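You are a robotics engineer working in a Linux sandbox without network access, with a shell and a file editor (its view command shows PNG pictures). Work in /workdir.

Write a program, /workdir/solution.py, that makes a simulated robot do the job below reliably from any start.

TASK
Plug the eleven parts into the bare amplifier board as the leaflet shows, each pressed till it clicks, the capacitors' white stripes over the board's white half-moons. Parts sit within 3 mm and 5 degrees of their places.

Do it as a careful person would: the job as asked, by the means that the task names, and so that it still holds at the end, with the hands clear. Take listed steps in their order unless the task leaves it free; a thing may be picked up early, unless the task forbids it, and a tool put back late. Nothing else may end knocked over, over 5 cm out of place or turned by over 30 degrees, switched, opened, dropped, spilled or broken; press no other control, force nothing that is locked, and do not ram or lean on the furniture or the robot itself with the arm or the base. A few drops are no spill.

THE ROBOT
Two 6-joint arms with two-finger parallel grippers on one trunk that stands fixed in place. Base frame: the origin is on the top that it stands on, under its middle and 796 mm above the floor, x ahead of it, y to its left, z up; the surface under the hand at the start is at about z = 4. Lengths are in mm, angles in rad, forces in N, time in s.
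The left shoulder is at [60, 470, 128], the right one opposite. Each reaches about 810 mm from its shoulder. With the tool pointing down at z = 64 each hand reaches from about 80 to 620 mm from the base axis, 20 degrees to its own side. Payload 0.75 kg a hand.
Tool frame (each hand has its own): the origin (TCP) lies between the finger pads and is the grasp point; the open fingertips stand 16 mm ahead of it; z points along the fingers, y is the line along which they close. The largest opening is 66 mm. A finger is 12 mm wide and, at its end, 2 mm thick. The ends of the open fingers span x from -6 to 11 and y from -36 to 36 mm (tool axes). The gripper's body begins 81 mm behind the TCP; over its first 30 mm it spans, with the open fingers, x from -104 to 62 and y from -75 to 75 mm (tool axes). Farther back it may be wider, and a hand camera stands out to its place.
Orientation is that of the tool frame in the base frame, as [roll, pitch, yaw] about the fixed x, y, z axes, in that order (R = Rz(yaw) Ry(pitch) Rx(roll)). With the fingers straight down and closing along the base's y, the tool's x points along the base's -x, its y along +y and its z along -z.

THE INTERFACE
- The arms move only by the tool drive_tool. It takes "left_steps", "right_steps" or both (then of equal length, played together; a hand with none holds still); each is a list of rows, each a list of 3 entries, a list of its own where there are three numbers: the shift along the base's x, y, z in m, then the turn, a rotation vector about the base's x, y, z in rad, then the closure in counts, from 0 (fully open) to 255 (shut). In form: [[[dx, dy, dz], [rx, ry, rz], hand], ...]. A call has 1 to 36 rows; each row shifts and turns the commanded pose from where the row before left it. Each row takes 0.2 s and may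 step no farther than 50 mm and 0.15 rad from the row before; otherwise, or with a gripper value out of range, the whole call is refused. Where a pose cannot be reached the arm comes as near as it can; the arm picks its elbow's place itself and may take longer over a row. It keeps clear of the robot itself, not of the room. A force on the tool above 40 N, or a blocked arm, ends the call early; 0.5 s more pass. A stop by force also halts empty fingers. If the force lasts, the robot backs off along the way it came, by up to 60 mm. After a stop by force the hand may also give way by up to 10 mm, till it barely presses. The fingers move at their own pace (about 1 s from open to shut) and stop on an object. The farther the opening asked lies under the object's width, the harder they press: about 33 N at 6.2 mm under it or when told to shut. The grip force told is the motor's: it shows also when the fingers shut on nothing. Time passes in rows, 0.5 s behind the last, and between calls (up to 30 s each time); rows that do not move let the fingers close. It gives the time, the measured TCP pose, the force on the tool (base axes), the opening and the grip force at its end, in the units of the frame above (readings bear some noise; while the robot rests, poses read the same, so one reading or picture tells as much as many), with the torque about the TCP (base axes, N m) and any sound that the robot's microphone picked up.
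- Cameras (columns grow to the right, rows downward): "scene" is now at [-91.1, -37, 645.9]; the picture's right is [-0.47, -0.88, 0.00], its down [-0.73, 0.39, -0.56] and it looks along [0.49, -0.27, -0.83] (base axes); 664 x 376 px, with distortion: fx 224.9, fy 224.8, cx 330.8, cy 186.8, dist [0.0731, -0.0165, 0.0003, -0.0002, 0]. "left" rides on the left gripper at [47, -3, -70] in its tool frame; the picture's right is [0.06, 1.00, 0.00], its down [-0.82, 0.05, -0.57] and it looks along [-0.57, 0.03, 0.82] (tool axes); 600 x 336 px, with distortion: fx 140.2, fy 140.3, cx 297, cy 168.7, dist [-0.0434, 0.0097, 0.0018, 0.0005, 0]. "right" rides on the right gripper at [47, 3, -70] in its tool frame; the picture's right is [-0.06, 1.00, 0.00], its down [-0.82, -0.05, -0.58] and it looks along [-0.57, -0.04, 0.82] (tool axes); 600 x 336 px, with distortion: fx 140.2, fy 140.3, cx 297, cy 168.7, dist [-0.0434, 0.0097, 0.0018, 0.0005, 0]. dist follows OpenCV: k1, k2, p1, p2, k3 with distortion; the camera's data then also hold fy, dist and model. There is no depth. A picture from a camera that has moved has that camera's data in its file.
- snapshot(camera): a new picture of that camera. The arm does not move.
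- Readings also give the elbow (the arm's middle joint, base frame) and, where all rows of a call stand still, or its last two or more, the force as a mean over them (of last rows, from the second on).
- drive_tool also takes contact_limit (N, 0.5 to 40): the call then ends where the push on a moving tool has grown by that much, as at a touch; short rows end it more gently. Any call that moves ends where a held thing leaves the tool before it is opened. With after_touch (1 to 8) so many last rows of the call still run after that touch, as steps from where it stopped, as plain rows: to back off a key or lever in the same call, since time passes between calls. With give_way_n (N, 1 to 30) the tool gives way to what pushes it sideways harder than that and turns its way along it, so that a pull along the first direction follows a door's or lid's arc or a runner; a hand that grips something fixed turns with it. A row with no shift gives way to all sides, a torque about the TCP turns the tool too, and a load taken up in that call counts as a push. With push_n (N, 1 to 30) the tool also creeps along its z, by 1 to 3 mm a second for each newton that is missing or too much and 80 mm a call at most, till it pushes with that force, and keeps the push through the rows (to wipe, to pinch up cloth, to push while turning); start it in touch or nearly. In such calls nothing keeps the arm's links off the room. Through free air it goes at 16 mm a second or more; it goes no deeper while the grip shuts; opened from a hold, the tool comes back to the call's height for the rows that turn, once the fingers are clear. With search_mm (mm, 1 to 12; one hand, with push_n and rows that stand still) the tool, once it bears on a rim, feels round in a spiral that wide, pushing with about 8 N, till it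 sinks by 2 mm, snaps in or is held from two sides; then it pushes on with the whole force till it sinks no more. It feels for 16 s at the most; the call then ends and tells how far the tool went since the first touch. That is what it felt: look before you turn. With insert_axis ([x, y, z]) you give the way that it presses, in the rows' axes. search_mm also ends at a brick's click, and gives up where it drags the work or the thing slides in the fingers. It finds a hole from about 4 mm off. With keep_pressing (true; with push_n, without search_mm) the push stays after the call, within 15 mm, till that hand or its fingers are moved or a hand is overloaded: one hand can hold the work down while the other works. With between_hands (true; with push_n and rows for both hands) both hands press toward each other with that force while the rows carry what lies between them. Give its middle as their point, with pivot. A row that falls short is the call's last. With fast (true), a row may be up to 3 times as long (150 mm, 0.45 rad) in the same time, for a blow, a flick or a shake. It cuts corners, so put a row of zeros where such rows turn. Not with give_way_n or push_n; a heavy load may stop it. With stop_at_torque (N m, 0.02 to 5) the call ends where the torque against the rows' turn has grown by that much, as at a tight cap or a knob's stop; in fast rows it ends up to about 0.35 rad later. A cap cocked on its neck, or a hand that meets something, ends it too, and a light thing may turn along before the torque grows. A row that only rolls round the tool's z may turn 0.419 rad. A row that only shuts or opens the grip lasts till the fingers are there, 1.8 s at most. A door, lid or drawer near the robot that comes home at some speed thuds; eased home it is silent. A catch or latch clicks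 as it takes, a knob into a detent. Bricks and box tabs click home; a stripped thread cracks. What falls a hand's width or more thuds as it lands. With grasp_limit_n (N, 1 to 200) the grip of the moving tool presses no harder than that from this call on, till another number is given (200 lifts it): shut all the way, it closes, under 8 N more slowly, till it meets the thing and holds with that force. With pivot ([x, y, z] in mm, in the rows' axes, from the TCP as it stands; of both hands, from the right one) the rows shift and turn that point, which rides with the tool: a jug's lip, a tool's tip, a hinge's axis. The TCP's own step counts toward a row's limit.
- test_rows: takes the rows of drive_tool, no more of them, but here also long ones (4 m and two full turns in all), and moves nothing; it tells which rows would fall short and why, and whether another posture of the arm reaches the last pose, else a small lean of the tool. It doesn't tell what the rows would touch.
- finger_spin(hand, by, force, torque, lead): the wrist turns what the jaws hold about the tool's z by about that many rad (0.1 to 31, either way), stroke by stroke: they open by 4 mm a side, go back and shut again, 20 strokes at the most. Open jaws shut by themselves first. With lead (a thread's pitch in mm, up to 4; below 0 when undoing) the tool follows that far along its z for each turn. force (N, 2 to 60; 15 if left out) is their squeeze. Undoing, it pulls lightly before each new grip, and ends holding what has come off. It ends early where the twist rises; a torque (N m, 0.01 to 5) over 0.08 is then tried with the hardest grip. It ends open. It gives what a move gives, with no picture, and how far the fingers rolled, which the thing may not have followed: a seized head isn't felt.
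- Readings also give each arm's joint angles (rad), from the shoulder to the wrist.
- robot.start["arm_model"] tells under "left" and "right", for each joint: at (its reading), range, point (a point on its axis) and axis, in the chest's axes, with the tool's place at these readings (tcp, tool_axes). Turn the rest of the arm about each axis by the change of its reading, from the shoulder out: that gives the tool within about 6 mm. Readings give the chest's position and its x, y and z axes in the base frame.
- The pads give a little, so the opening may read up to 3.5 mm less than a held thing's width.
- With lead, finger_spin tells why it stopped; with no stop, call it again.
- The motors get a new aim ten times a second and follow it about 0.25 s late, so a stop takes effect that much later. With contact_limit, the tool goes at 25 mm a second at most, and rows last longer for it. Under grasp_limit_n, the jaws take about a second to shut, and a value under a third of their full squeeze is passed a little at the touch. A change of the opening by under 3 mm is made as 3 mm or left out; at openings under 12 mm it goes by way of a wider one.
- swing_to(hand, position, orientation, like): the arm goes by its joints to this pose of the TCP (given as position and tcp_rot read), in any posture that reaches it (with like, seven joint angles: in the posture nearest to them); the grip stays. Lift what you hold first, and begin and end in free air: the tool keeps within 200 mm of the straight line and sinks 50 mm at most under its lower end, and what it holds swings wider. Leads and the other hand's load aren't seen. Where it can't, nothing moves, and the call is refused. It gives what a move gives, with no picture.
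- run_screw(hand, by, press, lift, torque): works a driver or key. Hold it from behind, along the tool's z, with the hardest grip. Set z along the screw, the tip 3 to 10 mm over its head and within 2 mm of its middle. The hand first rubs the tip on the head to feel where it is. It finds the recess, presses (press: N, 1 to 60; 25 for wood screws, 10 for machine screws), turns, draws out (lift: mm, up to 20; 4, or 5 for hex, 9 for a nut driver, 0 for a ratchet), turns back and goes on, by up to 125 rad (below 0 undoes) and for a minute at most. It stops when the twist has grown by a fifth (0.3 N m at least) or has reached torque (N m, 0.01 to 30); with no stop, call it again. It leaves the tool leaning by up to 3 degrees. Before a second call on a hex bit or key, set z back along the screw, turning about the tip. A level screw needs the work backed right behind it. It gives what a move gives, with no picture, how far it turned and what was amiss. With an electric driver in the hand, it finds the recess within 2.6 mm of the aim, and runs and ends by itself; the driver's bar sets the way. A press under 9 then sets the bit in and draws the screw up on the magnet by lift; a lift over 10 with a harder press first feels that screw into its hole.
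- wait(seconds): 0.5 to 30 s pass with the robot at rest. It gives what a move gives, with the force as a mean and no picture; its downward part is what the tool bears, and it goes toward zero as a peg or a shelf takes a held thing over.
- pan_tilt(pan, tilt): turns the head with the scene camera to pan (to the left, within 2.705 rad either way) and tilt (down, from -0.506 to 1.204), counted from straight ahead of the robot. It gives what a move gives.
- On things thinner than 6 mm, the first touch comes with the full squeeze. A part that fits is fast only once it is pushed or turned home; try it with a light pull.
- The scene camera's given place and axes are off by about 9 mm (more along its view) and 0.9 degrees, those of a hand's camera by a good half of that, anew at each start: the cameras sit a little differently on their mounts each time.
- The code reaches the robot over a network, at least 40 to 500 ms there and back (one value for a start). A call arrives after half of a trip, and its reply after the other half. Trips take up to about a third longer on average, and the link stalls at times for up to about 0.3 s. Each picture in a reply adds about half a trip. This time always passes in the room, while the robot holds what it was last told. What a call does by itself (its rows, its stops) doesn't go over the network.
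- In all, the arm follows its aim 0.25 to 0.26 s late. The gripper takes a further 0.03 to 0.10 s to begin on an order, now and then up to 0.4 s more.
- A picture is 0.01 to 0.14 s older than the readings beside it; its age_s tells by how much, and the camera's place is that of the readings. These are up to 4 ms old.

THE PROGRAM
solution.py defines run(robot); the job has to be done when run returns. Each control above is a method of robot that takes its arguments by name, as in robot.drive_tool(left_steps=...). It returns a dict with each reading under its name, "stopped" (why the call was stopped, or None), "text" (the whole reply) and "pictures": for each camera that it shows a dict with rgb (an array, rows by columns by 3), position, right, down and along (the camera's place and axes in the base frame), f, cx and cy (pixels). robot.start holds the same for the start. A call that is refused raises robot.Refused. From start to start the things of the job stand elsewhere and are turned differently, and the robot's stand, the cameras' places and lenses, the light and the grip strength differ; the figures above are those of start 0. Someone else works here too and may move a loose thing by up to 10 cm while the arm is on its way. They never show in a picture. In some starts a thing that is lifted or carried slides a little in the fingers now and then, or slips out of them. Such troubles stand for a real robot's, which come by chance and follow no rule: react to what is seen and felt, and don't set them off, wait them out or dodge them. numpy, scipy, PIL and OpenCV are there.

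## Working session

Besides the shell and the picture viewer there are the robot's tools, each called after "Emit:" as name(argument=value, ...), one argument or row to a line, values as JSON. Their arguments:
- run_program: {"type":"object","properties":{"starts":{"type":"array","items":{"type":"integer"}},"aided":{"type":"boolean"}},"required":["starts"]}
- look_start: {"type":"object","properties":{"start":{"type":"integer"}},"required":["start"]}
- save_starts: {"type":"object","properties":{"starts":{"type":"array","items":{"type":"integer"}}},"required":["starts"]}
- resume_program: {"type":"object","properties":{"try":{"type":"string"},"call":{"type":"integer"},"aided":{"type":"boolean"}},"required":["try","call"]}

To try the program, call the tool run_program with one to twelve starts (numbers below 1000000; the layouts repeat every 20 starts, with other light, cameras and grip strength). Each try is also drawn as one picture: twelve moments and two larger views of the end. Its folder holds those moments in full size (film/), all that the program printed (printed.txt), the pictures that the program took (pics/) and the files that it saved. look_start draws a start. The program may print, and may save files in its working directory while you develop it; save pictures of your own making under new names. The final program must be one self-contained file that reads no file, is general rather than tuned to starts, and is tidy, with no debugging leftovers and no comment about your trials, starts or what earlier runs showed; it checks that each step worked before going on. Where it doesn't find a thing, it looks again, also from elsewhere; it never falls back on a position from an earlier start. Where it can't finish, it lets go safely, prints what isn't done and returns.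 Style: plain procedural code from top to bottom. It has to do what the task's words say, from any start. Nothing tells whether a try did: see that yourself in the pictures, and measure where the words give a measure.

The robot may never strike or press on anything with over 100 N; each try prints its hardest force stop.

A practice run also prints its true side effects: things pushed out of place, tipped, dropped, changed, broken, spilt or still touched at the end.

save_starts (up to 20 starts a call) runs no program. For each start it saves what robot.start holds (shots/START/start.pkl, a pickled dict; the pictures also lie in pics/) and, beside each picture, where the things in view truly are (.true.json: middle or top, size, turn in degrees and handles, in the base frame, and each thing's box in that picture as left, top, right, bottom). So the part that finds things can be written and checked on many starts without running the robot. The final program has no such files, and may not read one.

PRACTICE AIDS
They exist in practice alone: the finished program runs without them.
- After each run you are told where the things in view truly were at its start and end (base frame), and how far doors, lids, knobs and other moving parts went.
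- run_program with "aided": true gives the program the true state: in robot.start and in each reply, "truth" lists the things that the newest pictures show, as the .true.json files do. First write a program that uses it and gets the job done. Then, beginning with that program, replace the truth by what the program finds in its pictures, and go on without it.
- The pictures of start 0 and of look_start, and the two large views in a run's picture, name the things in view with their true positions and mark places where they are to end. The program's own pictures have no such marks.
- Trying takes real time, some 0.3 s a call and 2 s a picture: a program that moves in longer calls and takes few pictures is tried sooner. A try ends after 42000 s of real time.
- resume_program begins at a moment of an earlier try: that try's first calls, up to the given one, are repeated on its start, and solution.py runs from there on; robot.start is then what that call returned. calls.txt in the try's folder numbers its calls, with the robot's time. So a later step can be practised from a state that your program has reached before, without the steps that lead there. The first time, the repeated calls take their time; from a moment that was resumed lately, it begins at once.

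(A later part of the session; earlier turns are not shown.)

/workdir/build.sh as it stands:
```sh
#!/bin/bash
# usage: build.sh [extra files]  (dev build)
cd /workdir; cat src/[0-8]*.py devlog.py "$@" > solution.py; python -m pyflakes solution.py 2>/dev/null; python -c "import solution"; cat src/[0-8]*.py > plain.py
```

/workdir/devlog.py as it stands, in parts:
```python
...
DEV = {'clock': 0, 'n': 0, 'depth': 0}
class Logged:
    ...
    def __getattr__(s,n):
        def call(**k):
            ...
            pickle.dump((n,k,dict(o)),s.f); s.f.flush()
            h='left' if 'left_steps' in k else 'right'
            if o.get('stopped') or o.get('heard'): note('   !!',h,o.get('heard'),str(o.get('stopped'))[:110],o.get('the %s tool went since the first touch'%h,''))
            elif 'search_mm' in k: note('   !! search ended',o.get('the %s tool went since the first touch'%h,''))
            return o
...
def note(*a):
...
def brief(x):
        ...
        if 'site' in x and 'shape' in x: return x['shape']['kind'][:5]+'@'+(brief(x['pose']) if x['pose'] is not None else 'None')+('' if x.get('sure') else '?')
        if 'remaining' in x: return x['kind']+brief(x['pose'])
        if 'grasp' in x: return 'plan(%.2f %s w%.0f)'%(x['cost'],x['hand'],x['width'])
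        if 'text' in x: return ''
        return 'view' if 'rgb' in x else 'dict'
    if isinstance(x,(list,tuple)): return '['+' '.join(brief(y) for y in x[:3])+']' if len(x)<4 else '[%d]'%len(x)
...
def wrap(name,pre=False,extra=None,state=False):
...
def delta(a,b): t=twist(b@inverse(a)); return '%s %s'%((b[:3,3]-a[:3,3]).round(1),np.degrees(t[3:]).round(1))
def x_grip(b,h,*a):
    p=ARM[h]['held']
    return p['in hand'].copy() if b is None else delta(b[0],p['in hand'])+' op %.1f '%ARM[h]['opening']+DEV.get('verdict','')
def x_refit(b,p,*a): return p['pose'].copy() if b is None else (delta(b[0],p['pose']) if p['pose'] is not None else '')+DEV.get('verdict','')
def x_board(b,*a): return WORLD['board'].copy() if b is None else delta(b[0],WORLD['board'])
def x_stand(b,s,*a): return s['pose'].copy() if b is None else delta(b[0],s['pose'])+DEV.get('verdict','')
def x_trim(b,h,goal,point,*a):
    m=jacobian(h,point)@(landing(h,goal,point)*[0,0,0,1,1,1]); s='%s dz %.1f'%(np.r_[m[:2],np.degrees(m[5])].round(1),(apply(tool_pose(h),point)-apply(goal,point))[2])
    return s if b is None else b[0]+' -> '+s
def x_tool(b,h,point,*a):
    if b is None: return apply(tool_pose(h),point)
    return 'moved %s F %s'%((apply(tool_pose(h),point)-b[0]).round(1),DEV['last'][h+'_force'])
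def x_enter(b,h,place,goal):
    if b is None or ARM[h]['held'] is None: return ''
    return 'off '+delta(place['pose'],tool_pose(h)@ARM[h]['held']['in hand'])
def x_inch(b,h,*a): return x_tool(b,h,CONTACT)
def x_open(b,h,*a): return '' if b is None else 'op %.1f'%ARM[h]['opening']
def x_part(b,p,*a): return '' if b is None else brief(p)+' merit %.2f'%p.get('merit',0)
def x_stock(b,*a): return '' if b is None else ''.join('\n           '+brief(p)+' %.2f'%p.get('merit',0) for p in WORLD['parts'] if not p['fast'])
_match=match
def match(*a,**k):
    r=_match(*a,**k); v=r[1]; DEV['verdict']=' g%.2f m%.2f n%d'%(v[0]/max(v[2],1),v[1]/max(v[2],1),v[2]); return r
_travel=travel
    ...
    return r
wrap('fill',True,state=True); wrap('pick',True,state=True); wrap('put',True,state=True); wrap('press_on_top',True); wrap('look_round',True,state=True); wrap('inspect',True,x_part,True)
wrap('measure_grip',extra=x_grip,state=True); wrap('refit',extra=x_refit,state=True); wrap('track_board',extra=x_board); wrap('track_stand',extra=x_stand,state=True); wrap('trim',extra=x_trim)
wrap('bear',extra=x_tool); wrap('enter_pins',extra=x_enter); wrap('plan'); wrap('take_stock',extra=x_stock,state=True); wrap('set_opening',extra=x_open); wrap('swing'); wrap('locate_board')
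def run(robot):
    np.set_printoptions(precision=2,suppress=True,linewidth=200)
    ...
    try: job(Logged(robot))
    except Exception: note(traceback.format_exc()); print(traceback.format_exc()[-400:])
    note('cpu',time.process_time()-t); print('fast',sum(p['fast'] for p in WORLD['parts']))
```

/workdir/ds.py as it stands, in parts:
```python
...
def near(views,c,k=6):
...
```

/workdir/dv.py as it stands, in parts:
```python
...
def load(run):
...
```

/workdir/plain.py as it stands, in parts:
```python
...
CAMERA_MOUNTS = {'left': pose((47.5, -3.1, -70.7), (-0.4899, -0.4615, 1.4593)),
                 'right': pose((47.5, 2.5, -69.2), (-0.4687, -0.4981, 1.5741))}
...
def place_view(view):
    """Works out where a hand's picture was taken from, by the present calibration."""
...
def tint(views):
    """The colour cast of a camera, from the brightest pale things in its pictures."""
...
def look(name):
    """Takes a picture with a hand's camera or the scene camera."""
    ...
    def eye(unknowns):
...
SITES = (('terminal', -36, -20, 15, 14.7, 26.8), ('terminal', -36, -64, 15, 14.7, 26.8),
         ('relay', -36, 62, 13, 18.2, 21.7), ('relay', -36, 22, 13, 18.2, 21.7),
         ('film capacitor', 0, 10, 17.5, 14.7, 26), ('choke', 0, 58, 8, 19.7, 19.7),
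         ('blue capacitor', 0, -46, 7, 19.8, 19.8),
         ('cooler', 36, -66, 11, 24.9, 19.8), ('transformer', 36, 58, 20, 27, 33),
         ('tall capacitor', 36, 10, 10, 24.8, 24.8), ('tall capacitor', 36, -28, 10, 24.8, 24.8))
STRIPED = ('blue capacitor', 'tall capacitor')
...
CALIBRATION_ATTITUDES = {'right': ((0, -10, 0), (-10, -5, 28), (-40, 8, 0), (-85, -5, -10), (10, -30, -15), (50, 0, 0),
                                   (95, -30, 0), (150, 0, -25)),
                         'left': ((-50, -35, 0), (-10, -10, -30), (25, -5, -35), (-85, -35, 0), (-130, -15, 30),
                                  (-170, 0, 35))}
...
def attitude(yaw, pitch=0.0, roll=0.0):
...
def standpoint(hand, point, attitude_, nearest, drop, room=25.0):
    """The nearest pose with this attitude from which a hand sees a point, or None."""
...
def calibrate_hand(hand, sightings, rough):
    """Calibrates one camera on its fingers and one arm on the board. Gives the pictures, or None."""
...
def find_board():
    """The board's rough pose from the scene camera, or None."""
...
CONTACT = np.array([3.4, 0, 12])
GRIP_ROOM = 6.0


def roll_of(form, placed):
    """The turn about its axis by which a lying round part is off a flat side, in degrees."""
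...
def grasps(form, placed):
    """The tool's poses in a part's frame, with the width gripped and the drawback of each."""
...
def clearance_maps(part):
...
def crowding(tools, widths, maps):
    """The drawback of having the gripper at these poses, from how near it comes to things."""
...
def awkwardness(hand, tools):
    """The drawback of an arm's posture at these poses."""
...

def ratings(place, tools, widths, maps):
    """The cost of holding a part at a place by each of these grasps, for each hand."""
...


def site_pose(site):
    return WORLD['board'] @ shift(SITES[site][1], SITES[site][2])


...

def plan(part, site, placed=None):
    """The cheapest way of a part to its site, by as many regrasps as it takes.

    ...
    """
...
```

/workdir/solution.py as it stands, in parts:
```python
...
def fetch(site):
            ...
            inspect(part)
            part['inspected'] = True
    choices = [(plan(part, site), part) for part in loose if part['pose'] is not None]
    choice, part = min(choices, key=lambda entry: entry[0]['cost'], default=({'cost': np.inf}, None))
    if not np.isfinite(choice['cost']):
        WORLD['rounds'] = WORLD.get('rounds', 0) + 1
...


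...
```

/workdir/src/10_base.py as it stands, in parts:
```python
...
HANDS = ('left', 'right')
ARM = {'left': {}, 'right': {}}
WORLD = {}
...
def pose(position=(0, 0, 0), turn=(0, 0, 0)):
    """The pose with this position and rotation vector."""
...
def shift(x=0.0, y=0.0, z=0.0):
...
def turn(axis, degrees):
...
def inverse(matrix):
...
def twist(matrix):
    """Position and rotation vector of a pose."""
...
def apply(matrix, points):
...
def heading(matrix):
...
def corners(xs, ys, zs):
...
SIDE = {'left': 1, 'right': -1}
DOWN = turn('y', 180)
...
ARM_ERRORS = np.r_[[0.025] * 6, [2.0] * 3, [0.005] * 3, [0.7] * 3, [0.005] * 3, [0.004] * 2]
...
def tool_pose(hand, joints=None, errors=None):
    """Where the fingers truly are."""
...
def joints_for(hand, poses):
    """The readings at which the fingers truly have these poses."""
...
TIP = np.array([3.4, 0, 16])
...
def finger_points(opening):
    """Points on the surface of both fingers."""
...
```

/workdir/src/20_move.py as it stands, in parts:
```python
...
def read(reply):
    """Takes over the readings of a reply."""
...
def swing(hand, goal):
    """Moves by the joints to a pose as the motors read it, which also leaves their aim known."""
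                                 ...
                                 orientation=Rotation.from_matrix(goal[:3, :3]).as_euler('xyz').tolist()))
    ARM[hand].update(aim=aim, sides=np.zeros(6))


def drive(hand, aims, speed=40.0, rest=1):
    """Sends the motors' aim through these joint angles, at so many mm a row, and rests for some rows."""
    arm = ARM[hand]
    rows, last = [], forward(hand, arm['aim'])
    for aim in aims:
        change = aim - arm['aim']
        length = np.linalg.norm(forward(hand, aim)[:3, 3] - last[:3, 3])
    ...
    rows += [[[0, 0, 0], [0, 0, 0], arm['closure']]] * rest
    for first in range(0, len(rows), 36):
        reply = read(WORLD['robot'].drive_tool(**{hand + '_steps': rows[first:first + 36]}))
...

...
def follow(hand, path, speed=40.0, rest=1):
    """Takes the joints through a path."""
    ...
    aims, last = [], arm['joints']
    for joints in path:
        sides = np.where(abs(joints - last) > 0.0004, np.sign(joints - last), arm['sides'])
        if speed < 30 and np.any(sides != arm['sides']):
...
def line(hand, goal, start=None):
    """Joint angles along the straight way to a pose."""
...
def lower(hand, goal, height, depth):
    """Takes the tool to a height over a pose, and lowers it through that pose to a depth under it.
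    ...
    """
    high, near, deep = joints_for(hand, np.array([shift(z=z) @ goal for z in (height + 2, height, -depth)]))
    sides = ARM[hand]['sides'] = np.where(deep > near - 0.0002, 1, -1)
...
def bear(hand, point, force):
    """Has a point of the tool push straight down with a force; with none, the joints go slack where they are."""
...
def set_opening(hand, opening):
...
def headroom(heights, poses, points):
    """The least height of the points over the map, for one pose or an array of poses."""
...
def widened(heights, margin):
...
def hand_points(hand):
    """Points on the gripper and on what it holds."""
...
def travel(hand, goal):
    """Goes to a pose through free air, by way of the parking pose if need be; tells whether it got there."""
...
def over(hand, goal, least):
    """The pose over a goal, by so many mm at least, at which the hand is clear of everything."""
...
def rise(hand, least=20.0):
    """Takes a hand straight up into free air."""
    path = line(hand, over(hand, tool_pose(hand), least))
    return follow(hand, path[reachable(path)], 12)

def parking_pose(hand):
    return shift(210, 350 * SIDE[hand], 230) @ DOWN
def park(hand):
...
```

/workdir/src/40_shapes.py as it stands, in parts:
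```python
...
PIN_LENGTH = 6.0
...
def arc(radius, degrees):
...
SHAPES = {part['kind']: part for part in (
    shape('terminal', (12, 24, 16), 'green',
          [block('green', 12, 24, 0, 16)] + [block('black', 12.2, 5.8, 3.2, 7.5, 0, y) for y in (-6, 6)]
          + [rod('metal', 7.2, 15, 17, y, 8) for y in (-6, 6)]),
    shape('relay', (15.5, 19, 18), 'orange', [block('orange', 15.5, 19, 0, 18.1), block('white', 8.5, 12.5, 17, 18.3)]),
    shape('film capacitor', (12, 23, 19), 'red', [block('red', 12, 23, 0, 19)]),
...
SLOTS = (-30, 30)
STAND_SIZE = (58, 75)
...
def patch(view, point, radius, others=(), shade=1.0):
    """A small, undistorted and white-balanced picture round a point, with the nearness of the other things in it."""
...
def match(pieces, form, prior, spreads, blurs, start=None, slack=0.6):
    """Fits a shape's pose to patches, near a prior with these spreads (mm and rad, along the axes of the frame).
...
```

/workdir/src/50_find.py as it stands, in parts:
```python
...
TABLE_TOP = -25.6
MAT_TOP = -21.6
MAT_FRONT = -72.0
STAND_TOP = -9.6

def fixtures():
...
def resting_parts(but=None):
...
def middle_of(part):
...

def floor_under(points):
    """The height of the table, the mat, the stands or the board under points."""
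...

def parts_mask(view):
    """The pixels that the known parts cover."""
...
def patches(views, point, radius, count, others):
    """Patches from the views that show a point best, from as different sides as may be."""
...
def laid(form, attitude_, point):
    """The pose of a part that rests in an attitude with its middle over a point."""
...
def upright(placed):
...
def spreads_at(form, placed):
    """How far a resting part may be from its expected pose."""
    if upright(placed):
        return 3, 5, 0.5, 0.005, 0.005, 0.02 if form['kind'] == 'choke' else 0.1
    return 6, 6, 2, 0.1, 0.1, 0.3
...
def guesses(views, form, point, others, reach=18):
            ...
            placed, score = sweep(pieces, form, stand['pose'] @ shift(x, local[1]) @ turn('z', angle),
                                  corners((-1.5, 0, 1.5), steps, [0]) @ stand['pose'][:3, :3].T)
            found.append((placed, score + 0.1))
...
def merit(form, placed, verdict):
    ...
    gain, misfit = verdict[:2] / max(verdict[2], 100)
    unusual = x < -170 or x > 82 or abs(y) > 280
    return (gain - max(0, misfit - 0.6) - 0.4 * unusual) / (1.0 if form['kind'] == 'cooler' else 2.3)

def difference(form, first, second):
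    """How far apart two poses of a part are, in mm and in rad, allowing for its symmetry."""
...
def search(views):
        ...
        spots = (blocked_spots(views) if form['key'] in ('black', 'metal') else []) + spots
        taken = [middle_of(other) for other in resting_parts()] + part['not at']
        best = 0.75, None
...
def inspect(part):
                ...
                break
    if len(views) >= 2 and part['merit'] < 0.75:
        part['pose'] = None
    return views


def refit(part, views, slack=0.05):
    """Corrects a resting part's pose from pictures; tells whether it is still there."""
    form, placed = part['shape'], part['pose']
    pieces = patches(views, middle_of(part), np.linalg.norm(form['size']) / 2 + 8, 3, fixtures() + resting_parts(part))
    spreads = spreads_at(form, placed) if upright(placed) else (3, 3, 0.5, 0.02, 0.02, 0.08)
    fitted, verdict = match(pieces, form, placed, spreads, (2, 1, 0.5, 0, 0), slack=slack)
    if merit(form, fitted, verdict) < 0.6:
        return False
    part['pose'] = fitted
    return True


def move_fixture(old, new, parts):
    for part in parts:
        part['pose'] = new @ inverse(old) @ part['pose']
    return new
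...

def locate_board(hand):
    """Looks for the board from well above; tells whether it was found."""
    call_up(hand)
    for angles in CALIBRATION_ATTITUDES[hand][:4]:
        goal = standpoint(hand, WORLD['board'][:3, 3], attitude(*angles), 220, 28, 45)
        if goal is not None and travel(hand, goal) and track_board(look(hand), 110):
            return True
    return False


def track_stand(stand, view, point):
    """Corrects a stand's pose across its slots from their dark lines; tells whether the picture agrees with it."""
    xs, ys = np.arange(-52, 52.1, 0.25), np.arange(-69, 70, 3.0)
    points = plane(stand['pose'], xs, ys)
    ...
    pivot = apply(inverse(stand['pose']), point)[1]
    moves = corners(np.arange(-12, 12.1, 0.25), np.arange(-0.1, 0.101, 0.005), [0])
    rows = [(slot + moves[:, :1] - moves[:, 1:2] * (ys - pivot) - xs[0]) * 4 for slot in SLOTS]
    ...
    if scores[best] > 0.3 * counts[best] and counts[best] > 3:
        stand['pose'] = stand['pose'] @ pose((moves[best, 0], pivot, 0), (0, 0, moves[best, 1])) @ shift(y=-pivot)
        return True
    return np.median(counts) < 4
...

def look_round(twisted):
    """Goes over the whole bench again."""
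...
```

```bash
cd /workdir; cat > ed.py <<'E'
def sub(path,old,new,cnt=1):
    path='src/'+path; s=open(path).read(); assert old in s,(path,old[:60]); open(path,'w').write(s.replace(old,new,cnt))
def cut(path,start,end,new):
    path='src/'+path; s=open(path).read(); a=s.index(start); b=len(s) if end is None else s.index(end,a); open(path,'w').write(s[:a]+new+s[b:])
B,M,E,H,F,P,G,J='10_base.py','20_move.py','30_see.py','40_shapes.py','50_find.py','60_plan.py','65_handle.py','70_main.py'
E
python - <<'E'
from ed import *
sub(M,"    for aim in aims:\n        change","    for aim in (aim for aim in aims if np.isfinite(aim).all()):\n        change")
sub(M,"""sides=np.zeros(6))
            break
    return reply
""","""sides=np.zeros(6))
            break
    if arm['held'] is not None and (arm['opening'] < 7 or 'left the tool' in str(reply['stopped'])):
        arm['held'], WORLD['stale'] = None, True
    return reply
""")
sub(M,'''"""Sends the motors' aim through these joint angles, at so many mm a row, and rests for some rows."""''',
'''"""Sends the motors' aim through these joint angles, at so many mm a row, and rests for some rows.

    Where the held part is lost on the way, what is known of the bench becomes stale.
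    """''')
sub(M,"    for joints in path:\n        sides","    for joints in filter(reachable, path):\n        sides")
cut(M,"    path = line(hand, over(hand, tool_pose(hand), least))","def parking_pose","    follow(hand, line(hand, over(hand, tool_pose(hand), least)), 12)\n\n\n")
# finding
sub(F,"np.arange(-52, 52.1, 0.25)","np.arange(-60, 60.1, 0.25)")
sub(F,"np.arange(-12, 12.1, 0.25), np.arange(-0.1","np.arange(-20, 20.1, 0.25), np.arange(-0.1")
sub(F,"""        stand['pose'] = stand['pose'] @ pose((moves[best, 0], pivot, 0), (0, 0, moves[best, 1])) @ shift(y=-pivot)
""","""        across, yaw, _ = moves[best]
        riders = [part for part in resting_parts() if abs(across) > 3 and lies_on(stand, middle_of(part))]
        stand['pose'] = move_fixture(stand['pose'], stand['pose'] @ pose((across, pivot, 0), (0, 0, yaw)) @ shift(y=-pivot), riders)
""")
cut(F,"def floor_under","def parts_mask",'''def lies_on(fixture, points):
    return np.all(abs(apply(inverse(fixture['pose']), points)[..., :2]) < fixture['shape']['hull'].max(0)[:2], -1)


def floor_under(points):
    """The height of the table, the mat, the stands or the board under points."""
    level = WORLD['bench'][2, 3] + np.where(apply(inverse(WORLD['bench']), points)[..., 0] > MAT_FRONT, MAT_TOP, TABLE_TOP)
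    for fixture in fixtures():
        level = np.where(lies_on(fixture, points), fixture['pose'][2, 3], level)
    return level


''')
sub(F,"STAND_TOP = -9.6","STAND_TOP = -9.2")
sub(F,"corners((-1.5, 0, 1.5), steps, [0])","corners(np.arange(-7.5, 8, 1.5), steps, [0])")
cut(F,"    unusual = x <","def difference","""    unusual = (x < -230 or x > 82 or abs(y) > 280) * (1.5 if form['key'] in ('black', 'metal') else 0.4)
    return (gain - max(0, misfit - 0.6) - unusual) / (1.0 if form['kind'] == 'cooler' else 2.3)


""")
cut(F,"def refit","def move_fixture",'''def refit(part, views, slack=0.05):
    """Corrects a resting part's pose from pictures; gives False where they show that it is not there."""
    form, placed = part['shape'], part['pose'].copy()
    pieces = patches(views, middle_of(part), np.linalg.norm(form['size']) / 2 + 8, 3, fixtures() + resting_parts(part))
    if upright(placed):
        placed[2, 3] = floor_under(placed[:3, 3])
    spreads = spreads_at(form, placed) if upright(placed) else (3, 3, 0.3, 0.02, 0.02, 0.08)
    fitted, verdict = match(pieces, form, placed, spreads, (2, 1, 0.5, 0, 0), slack=slack)
    if merit(form, fitted, verdict) < 0.55:
        return not pieces
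    part['pose'] = fitted
    return True


''')
sub(F,"return 3, 5, 0.5, 0.005, 0.005, 0.02 if form['kind'] == 'choke' else 0.1","return 3, 5, 0.15, 0.003, 0.003, 0.002 if form['kind'] == 'choke' else 0.1")
cut(F,"def locate_board","def track_stand",'''def locate_board(hand):
    """Looks for the board from well above. Gives the picture in which it was found, or None."""
    call_up(hand)
    for angles in CALIBRATION_ATTITUDES[hand][:4]:
        goal = standpoint(hand, WORLD['board'][:3, 3], attitude(*angles), 190, 28, 45)
        if goal is not None and travel(hand, goal):
            view = look(hand)
            if track_board(view, 110):
                return view
    return None


''')
cut(F,"def look_round",None,'''def look_round():
    """Goes over the whole bench again, from other sides each time."""
    WORLD['heights'] = bench_map([])
    WORLD['rounds'] += 1
    views = []
    for hand in ('right', 'left'):
        views += filter(None, [locate_board(hand)])
        views += survey(hand, (0, 25, -25)[WORLD['rounds'] % 3])
    if views:
        take_stock(views)
    WORLD['stale'] = False
''')
# planning
cut(P,"def site_pose","def plan(",'''def place_pose(place):
    """The pose of a part at a place, which goes with the board or with its stand."""
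    return (place['stand']['pose'] if 'stand' in place else WORLD['board' if place['kind'] == 'board' else 'bench']) @ place['local']


def board_places(part, site):
    return [{'kind': 'board', 'site': site, 'local': shift(*SITES[site][1:3]) @ turn('z', angle), 'cost': 0.0}
            for angle in part['shape']['turns']]


def slot_places(part, maps):
    """The free places where a part can be stood in a slot."""
    limit = STAND_SIZE[1] - part['shape']['size'][1] / 2 - 5
    places = [{'kind': 'slot', 'stand': stand, 'local': shift(x, y) @ turn('z', angle), 'cost': 0.2}
              for stand, x, y, angle in itertools.product(WORLD['stands'], SLOTS, np.linspace(-limit, limit, 6), (0, 180))]
    return [place for place in places if headroom(maps[6], place_pose(place), part['shape']['body']) > -2]


def side_attitudes(part, yaws):
    """The attitudes of a part on its side that suit its grasps."""
    return [turn('z', yaw) @ turn('y', 90) @ turn('z', roll - roll_of(part['shape'], part['pose']))
            for roll, yaw in itertools.product(range(0, 360, 90), yaws)]


def groove_places(part, maps):
    """The free places where a round part can be laid along a slot, which keeps it from rolling."""
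    form = part['shape']
    places = [{'kind': 'groove', 'stand': stand, 'cost': 0.1,
               'local': shift(x, y, form['size'][0] / 2) @ lying @ shift(*-form['middle'])}
              for stand, x, y, lying in itertools.product(WORLD['stands'], SLOTS, (-45, 0, 45), side_attitudes(part, (90, -90)))]
    return [place for place in places if form['round'] and headroom(maps[6], place_pose(place), form['hull']) > -2]


def table_spots(heights):
    """Free spots on the table in front of the board, one on each side and one in the middle."""
    ring = np.c_[np.r_[arc(12, np.arange(0, 360, 45)), arc(26, np.arange(0, 360, 20))], np.zeros(26)]
    spots = []
    for ys in ((200, 160, 230), (120, 90, 60), (-110, -150, -70)):
        points = apply(WORLD['bench'], corners((-170, -200, -130), ys, [TABLE_TOP]))
        spots += [point for point in points if headroom(heights, shift(*point), ring) > -2][:1]
    return spots


def table_places(part, maps):
    """Free places on the table where a part can be laid on a side."""
    form, places = part['shape'], []
    for point, lying in itertools.product(table_spots(maps[12]), side_attitudes(part, range(0, 360, 45))):
        tall = np.ptp(apply(lying, form['body'])[:, 2]) - form['size'].min()
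        places.append({'kind': 'table', 'local': inverse(WORLD['bench']) @ laid(form, lying, point),
                       'cost': 0.01 * tall + 2 * form['round']})
    return places


''')
cut(P,"def ratings","def place_pose",'''def ratings(placed, on_board, tools, widths, maps):
    """The cost of holding a part at a pose by each of these grasps, for each hand."""
    tools = placed @ tools
    leans = np.degrees(np.arccos(np.clip(-tools[:, 2, 2], -1, 1)))
    chosen = np.flatnonzero((leans < 54) & (abs(tools[:, 2, 1]) < 0.42))
    costs = np.full((2, len(tools)), np.inf)
    costs[:, chosen] = [awkwardness(hand, tools[chosen]) for hand in HANDS]
    chosen = np.flatnonzero(np.isfinite(costs).any(0))
    costs[:, chosen] += 0.5 + (1.2 if on_board else 0.15) * (leans[chosen] / 45) ** 2 + 2 * tools[chosen, 2, 1] ** 2 \\
        + crowding(tools[chosen], widths[chosen], maps)
    return costs


''')
cut(P,"def plan(",None,'''def plan(part, site):
    """The cheapest way of a part to its site, by as many regrasps as it takes.

    Gives the hand and the grasp to begin with, and the places to choose from, each with the cost that remains from there.
    """
    maps = clearance_maps(part)
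    tools, widths, drawbacks = grasps(part['shape'], part['pose'])
    start = ratings(part['pose'], False, tools, widths, maps) + drawbacks
    for hand, grasp in part['failed']:
        start[HANDS.index(hand)] += 1.5 * (np.linalg.norm(tools[:, :3, :3] - grasp[:3, :3], axis=(1, 2)) < 0.5)
    places, costs = [], []
    for more, enough in ((board_places(part, site), 2.3), (slot_places(part, maps), 3.3), (groove_places(part, maps), 6.0 * part['shape']['round']),
                         (table_places(part, maps), np.inf)):
        places += more
        costs += [ratings(place_pose(place), place['kind'] == 'board', tools, widths, maps) for place in more]
        table = np.array(costs)
        final = np.array([place['kind'] == 'board' for place in places])
        remaining = np.where(final, 0, np.inf)
        for _ in range(4):
            onward = (table + remaining[:, None, None]).min(0)
            remaining = np.where(final, 0, (table + drawbacks + onward).min((1, 2)) + [place['cost'] for place in places])
        totals = start + (table + remaining[:, None, None]).min(0)
        if totals.min() < enough:
            break
    for place, cost in zip(places, remaining):
        place['remaining'] = cost
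    side, index = np.unravel_index(np.argmin(totals), totals.shape)
    return {'cost': totals.min(), 'hand': HANDS[side], 'grasp': tools[index], 'width': widths[index], 'places': places}


def destination(hand, part, places):
    """The best of the places for a part as it is held, or None."""
    maps, tools, widths = clearance_maps(part), inverse(part['in hand'])[None], np.array([ARM[hand]['opening'] + PAD_GIVE])
    costs = [place['remaining'] + ratings(place_pose(place), place['kind'] == 'board', tools, widths, maps)[HANDS.index(hand), 0]
             for place in places]
    return places[int(np.argmin(costs))] if np.isfinite(min(costs)) else None
''')
sub(P,"GRIP_ROOM = 6.0\n","GRIP_ROOM = 6.0\nPAD_GIVE = 1.2\n")
E
cat > src/65_handle.py <<'E'


# ---------------------------------------------------------------- taking parts

def holding(hand):
    return ARM[hand]['held'] is not None


def roomy_opening(part, tool, width):
    """The widest opening, up to well over a part's width, that leaves the fingers clear at a pose."""
    heights = widened(height_map(part), 3)
    return width + next((room for room in (16, 11) if headroom(heights, tool, finger_points(width + room)) > 1), GRIP_ROOM)


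def clamped(form, in_hand):
    """Where the fingers have a part once they have shut on it."""
    if abs(in_hand[1, 2]) > 0.7:
        ends = apply(in_hand, form['hull'])[:, 1]
        return shift(y=-(ends.min() + ends.max()) / 2) @ in_hand
    across = in_hand[1, :3] * (1, 1, 0)
    if not form['round']:
        across *= abs(across) == abs(across).max()
    square = pose(turn=np.cross(in_hand[:3, :3] @ across / np.linalg.norm(across), (0, 1, 0)))
    in_hand = shift(*CONTACT) @ square @ shift(*-CONTACT) @ in_hand
    in_hand[1, 3] = 0
    return in_hand


def measure_grip(hand, view):
    """Corrects the held part's pose in the fingers from a picture.

    One picture tells depth and lean poorly, so these stay as they were where the part last rested, unless it has plainly slid.
    """
    part = ARM[hand]['held']
    form, frame = part['shape'], turn('y', np.degrees(np.arctan2(part['plumb'][0], part['plumb'][2])))
    prior = inverse(frame) @ clamped(form, part['in hand'])
    close = dict(view, camera=inverse(frame) @ ARM[hand]['eye'])
    pieces = [patch(close, apply(prior, form['middle']), np.linalg.norm(form['size']) / 2 + 12, shade=0.35)]
    rolling = np.r_[0, 0, 0, abs(prior[:3, 2]) * 0.1 * (form['kind'] in STRIPED and not part['straight'])]
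    firm, verdict = match(pieces, form, prior, rolling + (1, 0.2, 0.02, 0.002, 0.001, 0.002), (2, 1, 0.5, 0, 0), slack=0.2)
    slid, better = match(pieces, form, prior, rolling + (5, 0.2, 5, 0.01, 0.2, 0.01), (4, 3, 2, 1, 1, 0.5, 0, 0), slack=0.2)
    distance, angle = difference(form, firm, slid)
    plain = (distance > 2.5 or angle > 0.12) and better[0] - better[1] > verdict[0] - verdict[1] + 0.25 * verdict[2]
    part['in hand'] = frame @ (slid if plain else firm)


def settle(hand, goal, height, depth=0.0):
    """Lowers the tool to a pose, again with a corrected aim while it misses; tells whether it got near.

    With a depth it aims so far under the pose, to set something down.
    """
    correction, part = np.zeros(3), ARM[hand]['held']
    for gain in (0.7, 0.5, 0.4, 0.3):
        if lower(hand, shift(*correction) @ goal, height, depth)['stopped'] or ARM[hand]['held'] is not part:
            return False
        miss = apply(tool_pose(hand), CONTACT) - apply(goal, CONTACT)
        if np.hypot(*miss[:2]) < 1.2 and (depth or abs(miss[2]) < 1.5):
            break
        correction -= gain * np.clip(miss, -3, 3) * (1, 1, not depth)
    return np.linalg.norm(miss) < 3 + depth


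def approach(part, hand, goal):
    """Brings the open fingers round a part, by way of two looks at it; tells whether they got there."""
    form = part['shape']
    clear = apply(part['pose'], form['hull'])[:, 2].max() - apply(goal, finger_points(ARM[hand]['opening']))[:, 2].min()
    if not travel(hand, over(hand, goal, clear + 20)):
        return False
    for height in (clear + 6, None):
        before = part['pose'] @ shift(*form['middle'])
        if not refit(part, [look(hand)]):
            return False
        yaw = twist(part['pose'] @ inverse(before))[5]
        goal = pose(middle_of(part), (0, 0, yaw)) @ shift(*-before[:3, 3]) @ goal
        if height is not None:
            follow(hand, line(hand, shift(z=height) @ goal), 12)
    return settle(hand, goal, clear + 1)


def pick(part, hand, grasp, width):
    """Takes a part by a grasp and lifts it; tells whether the hand holds it."""
    form = part['shape']
    call_up(hand)
    set_opening(hand, roomy_opening(part, part['pose'] @ grasp, width))
    if approach(part, hand, part['pose'] @ grasp):
        placed, stands = part['pose'], [stand for stand in WORLD['stands'] if lies_on(stand, middle_of(part))]
        part['straight'] = part['straight'] and upright(placed) and len(stands) > 0
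        if part['straight'] and form['round']:
            placed = placed @ turn('z', (heading(inverse(placed) @ stands[0]['pose']) + 90) % 180 - 90)
        set_opening(hand, 0)
        if abs(ARM[hand]['opening'] + PAD_GIVE - width) < (3.5 if abs(grasp[2, 1]) > 0.7 else 1.7):
            part.update({'in hand': clamped(form, inverse(tool_pose(hand)) @ placed), 'plumb': tool_pose(hand)[2, :3],
                         'pose': None, 'site': None, 'failed': [], 'inspected': False})
            ARM[hand]['held'] = part
            rise(hand)
            return holding(hand)
        set_opening(hand, max(width, ARM[hand]['opening']) + GRIP_ROOM)
    part['failed'].append((hand, grasp))
    part['sure'] = False
    rise(hand)
    return False


# ---------------------------------------------------------------- placing parts

PRESS_FORCES = (16, 21, 26, 30, 33)
POKES = 14


def let_go(hand):
    """Opens the fingers without a load on them, and lifts the hand clear."""
    part = ARM[hand]['held']
    bear(hand, CONTACT, 0)
    part['pose'], ARM[hand]['held'] = tool_pose(hand) @ part['in hand'], None
    width = ARM[hand]['opening'] + PAD_GIVE
    set_opening(hand, min(roomy_opening(part, tool_pose(hand), width), width + 11))
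    rise(hand)


def set_aside(hand):
    """Lays the held part on a free spot of the table, whichever way it is held."""
    part = ARM[hand]['held']
    for spot in sorted(table_spots(widened(height_map(), 12)), key=lambda spot: -spot[1] * SIDE[hand]):
        goal = shift(*spot) @ DOWN
        goal[2, 3] += spot[2] - apply(goal, hand_points(hand))[:, 2].min()
        if holding(hand) and travel(hand, over(hand, goal, 20)):
            lower(hand, goal, 3, 4)
            break
    if holding(hand):
        let_go(hand)
    part.update(sure=False, straight=False)


def tool_at(hand, place):
    return place_pose(place) @ inverse(ARM[hand]['held']['in hand'])


def sight(hand, place, reach):
    """Measures the grip and the place in a new picture; tells whether the place was found."""
    view = look(hand)
    measure_grip(hand, view)
    if place['kind'] == 'board':
        return track_board(view, reach)
    return place['kind'] == 'table' or track_stand(place['stand'], view, place_pose(place)[:3, 3])


def hover(hand, place):
    return travel(hand, over(hand, tool_at(hand, place), 30)) and holding(hand)


def poke(hand, place, offset):
    """Sets the held part's pins down at an offset (x, y and yaw) from a place. Gives the offset at which they came down."""
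    part = ARM[hand]['held']
    aim = place_pose(place) @ pose((*offset[:2], PIN_LENGTH), (0, 0, offset[2]))
    lower(hand, aim @ inverse(part['in hand']), 2.5, 7)
    landed = inverse(place_pose(place)) @ tool_pose(hand) @ part['in hand']
    return np.r_[apply(landed, (0, 0, -PIN_LENGTH))[:2], np.radians(heading(landed))]


def chances(form, place, misses, softness):
    """How likely the pins are to go in where they miss their place by so much in x, y and yaw."""
    across = abs(misses[..., 0]) + abs(misses[..., 2]) * form['tips'][1, 1]
    distance = np.hypot(across, misses[..., 1]) if place['kind'] == 'board' else across - 0.4
    return 0.45 - 0.45 * np.tanh((distance - 0.9) / softness)


def touch_off(hand, place):
    """Sets the pins down beside their place, which tells how far they stand out of the hand. Gives the miss, or None."""
    part, heights = ARM[hand]['held'], widened(height_map(), 1.5)
    points = np.r_[finger_points(ARM[hand]['opening']), apply(part['in hand'], part['shape']['body'])]
    reach = 3.5 if place['kind'] == 'board' else 5.5
    aside = max((reach, -reach), key=lambda x: headroom(heights, place_pose(place) @ shift(x) @ inverse(part['in hand']), points))
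    miss = poke(hand, place, (aside, 0, 0)) - (aside, 0, 0)
    tool = tool_pose(hand)
    excess = (tool @ part['in hand'])[2, 3] - PIN_LENGTH - place_pose(place)[2, 3]
    if not holding(hand) or abs(excess) > 5.5:
        return None
    part.update({'in hand': inverse(tool) @ shift(z=-excess) @ tool @ part['in hand'], 'plumb': tool[2, :3]})
    return miss


def feel_in(hand, place):
    """Pokes the held part's pins at their holes or slot till they sink in; tells whether they did.

    Each poke goes where the holes most likely are, given the spots at which the pins have met the rim.
    """
    form = ARM[hand]['held']['shape']
    miss = touch_off(hand, place)
    if miss is None:
        return False
    pins = apply(ARM[hand]['held']['in hand'], (0, 0, -PIN_LENGTH))
    rims, correction = [apply(tool_pose(hand), pins)[2]], -0.5 * miss
    sight(hand, place, 3)
    spots = np.random.default_rng(0).standard_t(3, (1500, 3)) * (0.5, 0.5, 0.04 if form['round'] else 0.01)
    weights = np.ones(len(spots))
    for _ in range(POKES):
        target = spots[np.argmax(chances(form, place, spots[:300, None] - spots, 0.7) @ weights)]
        landed = poke(hand, place, target + correction)
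        level = apply(tool_pose(hand), pins)[2]
        if not holding(hand) or level < np.median(rims) - 2:
            return holding(hand)
        rims.append(level)
        weights *= 1 - chances(form, place, landed - spots, 0.3)
        correction += (target - landed) * max(1 / (len(rims) + 1), 0.2)
    return False


def press(hand, point, snaps):
    """Pushes down harder and harder; tells whether more than so many clicks have been heard."""
    for force in PRESS_FORCES:
        if WORLD['snaps'] > snaps or bear(hand, point, force)['stopped']:
            break
    return WORLD['snaps'] > snaps


def put(hand, place):
    """Brings the held part to a place and lets go of it there; tells whether that was done."""
    part, snaps, pops = ARM[hand]['held'], WORLD['snaps'], WORLD['pops']
    if not hover(hand, place):
        return False
    if not sight(hand, place, 12) and not (place['kind'] == 'board' and locate_board(hand) and holding(hand) and hover(hand, place)):
        WORLD['stale'] = True
        return False
    standing = place['kind'] in ('board', 'slot')
    if not (feel_in(hand, place) if standing else settle(hand, tool_at(hand, place), 3, 4)):
        rise(hand)
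        return False
    if place['kind'] == 'board':
        press(hand, part['in hand'][:3, 3], snaps)
    elif standing:
        bear(hand, part['in hand'][:3, 3], 6)
    if not holding(hand):
        rise(hand)
        return False
    let_go(hand)
    part.update(site=place.get('site'), fast=WORLD['snaps'] - snaps > WORLD['pops'] - pops, sure=standing)
    if place['kind'] == 'board':
        part['pose'] = place_pose(place)
    elif standing:
        part['sure'] = refit(part, [look(hand)])
    return True


def press_on_top(part):
    """Presses a part that stands in its holes with the shut fingertips; tells whether it clicked.

    Where the fingertips meet nothing, the part counts as lost.
    """
    hand, top, snaps = 'right', shift(z=part['shape']['size'][2]), WORLD['snaps']
    tools = np.array([attitude(yaw, pitch) @ shift(*-TIP) for yaw, pitch in itertools.product(range(-180, 180, 30), (0, -12, 12))])
    goals = part['pose'] @ top @ tools
    tool = tools[np.argmin(awkwardness(hand, goals) + crowding(goals, np.zeros(len(goals)), clearance_maps(part)) + 10 * goals[:, 2, 2])]
    call_up(hand)
    set_opening(hand, 0)
    if not travel(hand, over(hand, part['pose'] @ top @ tool, 25)):
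        return False
    track_board(look(hand), 12)
    settle(hand, part['pose'] @ top @ shift(z=1) @ tool, 4, 7)
    if abs(apply(tool_pose(hand), TIP)[2] - (part['pose'] @ top)[2, 3] - 0.5) < 3.5:
        press(hand, TIP, snaps)
    else:
        part.update(pose=None, site=None, fast=False)
        WORLD['stale'] = True
    rise(hand)
    return WORLD['snaps'] > snaps
E
cat > src/70_main.py <<'E'


# ---------------------------------------------------------------- the job

# The parts that are easiest to make out come first, so that they are not taken for others.
KINDS = ('terminal', 'terminal', 'relay', 'relay', 'transformer', 'film capacitor', 'choke', 'blue capacitor',
         'tall capacitor', 'tall capacitor', 'cooler')
TRIES = 12


def start_up(robot):
    """Parks both arms out of the scene camera's way."""
    WORLD.clear()
    WORLD.update(robot=robot, stands=[], snaps=0, pops=0, rounds=0, stale=False)
    WORLD['parts'] = [{'shape': SHAPES[kind], 'pose': None, 'site': None, 'fast': False, 'straight': True, 'inspected': False,
                       'not at': [], 'failed': []} for kind in KINDS]
    for hand in HANDS:
        ARM[hand] = {'errors': np.zeros(len(ARM_ERRORS)), 'eye': CAMERA_MOUNTS[hand], 'tint': np.ones(3, np.float32),
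                     'closure': 0, 'held': None}
    for hand in HANDS:
        swing(hand, parking_pose(hand))


def explore():
    """Calibrates the arms and finds everything on the bench; tells whether that worked."""
    rough = WORLD['board'] = WORLD['bench'] = find_board()
    if rough is None:
        return False
    sightings, views = [], []
    for hand in ('right', 'left'):
        WORLD['leaflet'] = WORLD['bench'] @ shift(LEAFLET_FOOT - 10, 0, MAT_TOP)
        WORLD['heights'] = bench_map([])
        call_up(hand)
        taken = calibrate_hand(hand, sightings, rough)
        if taken is None:
            return False
        taken += survey(hand)
        ARM[hand]['tint'] = tint(taken)
        views += taken
    take_stock([place_view(view) for view in views])
    return True


def choose(site):
    """The part to take for a site and the plan for it, or None. A part that lies on the board comes first."""
    loose = [part for part in WORLD['parts'] if part['shape']['kind'] == SITES[site][0] and not part['fast']]
    for part in loose:
        if part['pose'] is not None and not (part['sure'] and (upright(part['pose']) or part['inspected'])):
            inspect(part)
    choices = [(part, plan(part, site)) for part in loose if part['pose'] is not None]
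    return min((choice for choice in choices if np.isfinite(choice[1]['cost'])), default=None,
               key=lambda choice: choice[1]['cost'] - 10 * lies_on(fixtures()[0], middle_of(choice[0])))


def deliver(hand, places):
    """Puts the held part down at the best place that will take it."""
    part = ARM[hand]['held']
    measure_grip(hand, look(hand))
    for _ in range(4):
        place = destination(hand, part, places)
        if place is None or put(hand, place) or not holding(hand):
            break
        for other in places:
            other['remaining'] += 0.6 * (np.linalg.norm(place_pose(other)[:3, 3] - place_pose(place)[:3, 3]) < 10)
    if holding(hand):
        set_aside(hand)


def fill(site):
    """Plugs a part into a site; tells whether it clicked in."""
    searches = 0
    for _ in range(TRIES):
        if WORLD['stale']:
            look_round()
        choice = choose(site)
        if choice is None:
            searches += 1
            if searches > 3:
                break
            WORLD['stale'] = True
            continue
        part, way = choice
        if pick(part, way['hand'], way['grasp'], way['width']):
            deliver(way['hand'], way['places'])
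            if part['site'] == site and not part['fast']:
                part['fast'] = press_on_top(part)
            if part['fast']:
                return True
    return False


def press_again():
    """Presses the plugged parts, the latest first, for as long as one that was heard to come out has not clicked again."""
    plugged = sorted((part for part in WORLD['parts'] if part['fast']), key=lambda part: -part['site'])
    for part in plugged:
        if WORLD['snaps'] - WORLD['pops'] < sum(other['fast'] for other in plugged):
            press_on_top(part)


def open_sites():
    return [site for site in range(len(SITES)) if not any(part['fast'] and part['site'] == site for part in WORLD['parts'])]


def job(robot):
    start_up(robot)
    if not explore():
        print('Not done: the board was not found, no part is plugged in.')
        return
    for _ in range(2):
        for site in open_sites():
            fill(site)
            press_again()
    for hand in HANDS:
        park(hand)
    if open_sites():
        print('Not plugged in:', ', '.join(SITES[site][0] for site in open_sites()))
E
python - <<'E'
from ed import *
sub(F,"""    if len(views) >= 2 and part['merit'] < 0.75:
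        part['pose'] = None
    return views
""","""    part['inspected'] = True
    if len(views) >= 2 and part['merit'] < 0.75:
        part['pose'], WORLD['stale'] = None, True
""")
E
cat src/[0-8]*.py > plain.py; python -m pyflakes plain.py; cat t22.py
```

```text
from t20 import *
for n in map(int,sys.argv[1:]):
    world(n); W=S.WORLD
    for h in S.HANDS: S.ARM[h].update(joints=S.joints_for(h,S.parking_pose(h)),held=None)
    for site,row in enumerate(S.SITES):
        part=[p for p in W['parts'] if p['shape']['kind']==row[0] and p['site'] is None][0]; out=[]; t=time.time(); bad=False
        for step in range(5):
            pl=S.plan(part,site); h=pl['hand']; A=S.ARM[h]
            if not np.isfinite(pl['cost']): out.append('NONE'); break
            g=part['pose']@pl['grasp']; A['opening']=S.roomy_opening(part,g,pl['width']); room=A['opening']-pl['width']
            clear=S.apply(part['pose'],part['shape']['hull'])[:,2].max()-S.lowest(g,S.finger_points(A['opening']))
            H=S.over(h,g,clear+20); r1=S.route(h,H) is not None; l1=lean(g); sk=pl['grasp'][2,1]
            A['joints']=S.joints_for(h,g); part['in hand']=S.inverse(pl['grasp']); A['opening']=pl['width']-1.2; A['held']=part; part['pose']=None
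            H2=S.over(h,g,20); A['joints']=S.joints_for(h,H2)
            d=S.destination(h,part,pl['places']); g2=d['pose']@pl['grasp']; H3=S.over(h,g2,30); r2=S.route(h,H3) is not None
            out.append(f"{pl['cost']:.1f}{h[0].upper()} w{pl['width']:.0f}+{room:.0f} {sk:.2f} {l1}>{lean(g2)} {d['kind']} up {(H-g)[2,3]:.0f},{(H2-g)[2,3]:.0f},{(H3-g2)[2,3]:.0f} {'' if r1 and r2 else (r1,r2)}")
            part['pose']=d['pose']; A['held']=None; A['opening']+=8; A['joints']=S.joints_for(h,S.over(h,g2,20)); bad|=not(r1 and r2)
            if d['kind']=='board': break
        part['site']=site
        if len(out)>1 or pl['cost']>2 or bad: print(n,row[0][:4],' | '.join(out),'%.0fs'%(time.time()-t),flush=True)
python3.13: No module named pyflakes
```

```bash
cd /workdir; python - <<'E'
from ed import *
sub(M,"""    high, near, deep = joints_for(""","""    if tool_pose(hand)[2, 3] > goal[2, 3] + height + 10:
        follow(hand, line(hand, shift(z=height + 4) @ goal), 10, rest=0)
    high, near, deep = joints_for(""")
sub(M,"    for first in range(0, len(rows), 36):","    reply = {'stopped': None}\n    for first in range(0, len(rows), 36):")
sub(G,"""    form = part['shape']
    clear = apply(part['pose'], form['hull'])[:, 2].max() - apply(goal, finger_points(ARM[hand]['opening']))[:, 2].min()
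""","""    form, fingers = part['shape'], finger_points(ARM[hand]['opening'])
    clear = max(apply(part['pose'], form['hull'])[:, 2].max() - apply(goal, fingers)[:, 2].min(),
                -headroom(widened(height_map(), 3), goal, fingers))
""")
sub(F," + part['not at']","")
sub(J,"""'inspected': False,
                       'not at': [], 'failed': []}""","""'inspected': False,
                       'failed': []}""")
s=open('devlog.py').read()
s=s.replace("            h='left' if 'left_steps' in k else 'right'\n","            h='left' if 'left_steps' in k else 'right'\n            if DEV['clock']>CAP: raise KeyboardInterrupt\n")
s=s.replace("DEV = {","CAP = 1500\nDEV = {")
s=s.replace("if 'remaining' in x: return x['kind']+brief(x['pose'])","if 'remaining' in x: return x['kind']+brief(place_pose(x))")
a=s.index("def x_grip"); b=s.index("def x_open")
s=s[:a]+'''def x_grip(b,h,*a):
    p=ARM[h]['held']
    return p['in hand'].copy() if b is None else delta(b[0],p['in hand'])+' op %.1f '%ARM[h]['opening']+DEV.get('verdict0','')+DEV.get('verdict','')
def x_refit(b,p,*a): return p['pose'].copy() if b is None else (delta(b[0],p['pose']) if p['pose'] is not None else '')+DEV.get('verdict','')
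def x_board(b,*a): return WORLD['board'].copy() if b is None else delta(b[0],WORLD['board'])
def x_stand(b,s,*a): return s['pose'].copy() if b is None else delta(b[0],s['pose'])
def x_tool(b,h,point,*a):
    if b is None: return apply(tool_pose(h),point)
    return 'moved %s F %s'%((apply(tool_pose(h),point)-b[0]).round(1),DEV['last'][h+'_force'])
def x_poke(b,h,place,off):
    if b is None: return ARM[h]['held']
    T=tool_pose(h); Pl=place_pose(place); tx=(inverse(Pl)@T)[:2,0]
    return 'z %.1f F %s toolx %s'%((T@b[0]['in hand'])[2,3]-Pl[2,3],DEV['last'][h+'_force'],tx.round(1))
_lower=lower
def lower(h,goal,height,depth):
    r=_lower(h,goal,height,depth)
    if depth!=7 or ARM[h]['held'] is None: note('  lower miss',(apply(tool_pose(h),CONTACT)-apply(goal,CONTACT)).round(1),DEV['last'][h+'_force'])
    return r
'''+s[b:]
s=s.replace("v=r[1]; DEV['verdict']=","v=r[1]; DEV['verdict0']=DEV.get('verdict',''); DEV['verdict']=")
a=s.index("wrap('fill'"); b=s.index("def run(")
s=s[:a]+'''wrap('fill',True,state=True); wrap('pick',True,state=True); wrap('put',True,state=True); wrap('press_on_top',True); wrap('look_round',True,state=True); wrap('inspect',False,x_part,True); wrap('set_aside',True)
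wrap('measure_grip',extra=x_grip,state=True); wrap('refit',extra=x_refit,state=True); wrap('track_board',extra=x_board,state=True); wrap('track_stand',extra=x_stand,state=True)
wrap('bear',extra=x_tool); wrap('poke',extra=x_poke); wrap('plan'); wrap('take_stock',extra=x_stock,state=True); wrap('set_opening',extra=x_open); wrap('swing'); wrap('locate_board')
'''+s[b:]
s=s.replace("except Exception: note(traceback.format_exc()); print(traceback.format_exc()[-400:])","except KeyboardInterrupt: print('cap')\n    except Exception: note(traceback.format_exc()); print(traceback.format_exc()[-300:])")
s=s.replace("print('fast',sum(p['fast'] for p in WORLD['parts']))","print('fast',sum(p['fast'] for p in WORLD['parts']),int(DEV['clock']))")
s=s.replace("if 'rgb' in x","if 'rgb' in x")
open('devlog.py','w').write(s)
E
./build.sh; sed -i "s/clear=S.apply(part\['pose'\],part\['shape'\]\['hull'\])\[:,2\].max()-S.lowest(g,S.finger_points(A\['opening'\]))/clear=S.apply(part['pose'],part['shape']['hull'])[:,2].max()-S.apply(g,S.finger_points(A['opening']))[:,2].min()/; s/d=S.destination(h,part,pl\['places'\]);/d=S.destination(h,part,pl['places']); d['pose']=S.place_pose(d);/" t22.py; (timeout 560 python t22.py 24 31 40 > o1.txt 2>&1 &) ; cat > g5.py <<'E'
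from st import *
data=pickle.load(open('grips.pkl','rb')); out=[]
for run,n,cnt,kind,first,v in data[::2]:
    if abs(first[1,2])>.7: continue
    h=v['hand']; row=[]
    for slip in (np.eye(4),S.shift(z=-4),S.shift(x=4),S.shift(*S.CONTACT)@S.turn('y',12)@S.shift(*-S.CONTACT),S.shift(-4,0,-7)):
        p={'shape':S.SHAPES[kind],'in hand':slip@first,'plumb':first[:3,2] if abs(first[2,2])>.9 else np.array([0,0,-1.]),'straight':False}
        S.ARM[h].update(held=p,eye=v['camera']); S.measure_grip(h,v); m=p['shape']['middle']
        row.append(S.difference(p['shape'],p['in hand'],first))
    out.append(row)
o=np.array(out); o[...,1]*=57.3
for k in range(5): print(k,np.percentile(o[:,k,0],[25,50,75,90,100]),np.percentile(o[:,k,1],[25,50,75,90,100]))
E
python g5.py
```

```text
0 [0.17 0.34 0.88 2.74 6.17] [0.01 0.01 1.06 2.21 9.03]
1 [1.03 2.42 4.26 4.55 9.69] [0.01 1.09 3.41 7.18 9.24]
2 [ 1.14  1.93  3.36  6.99 14.65] [ 0.47  2.8   7.18 12.29 19.59]
3 [ 0.9   1.8   2.81  4.18 11.57] [ 1.63  3.61  8.02 12.   24.16]
4 [ 2.95  6.8   9.8  12.54 17.55] [ 2.22  8.85 15.42 25.09 33.02]
```

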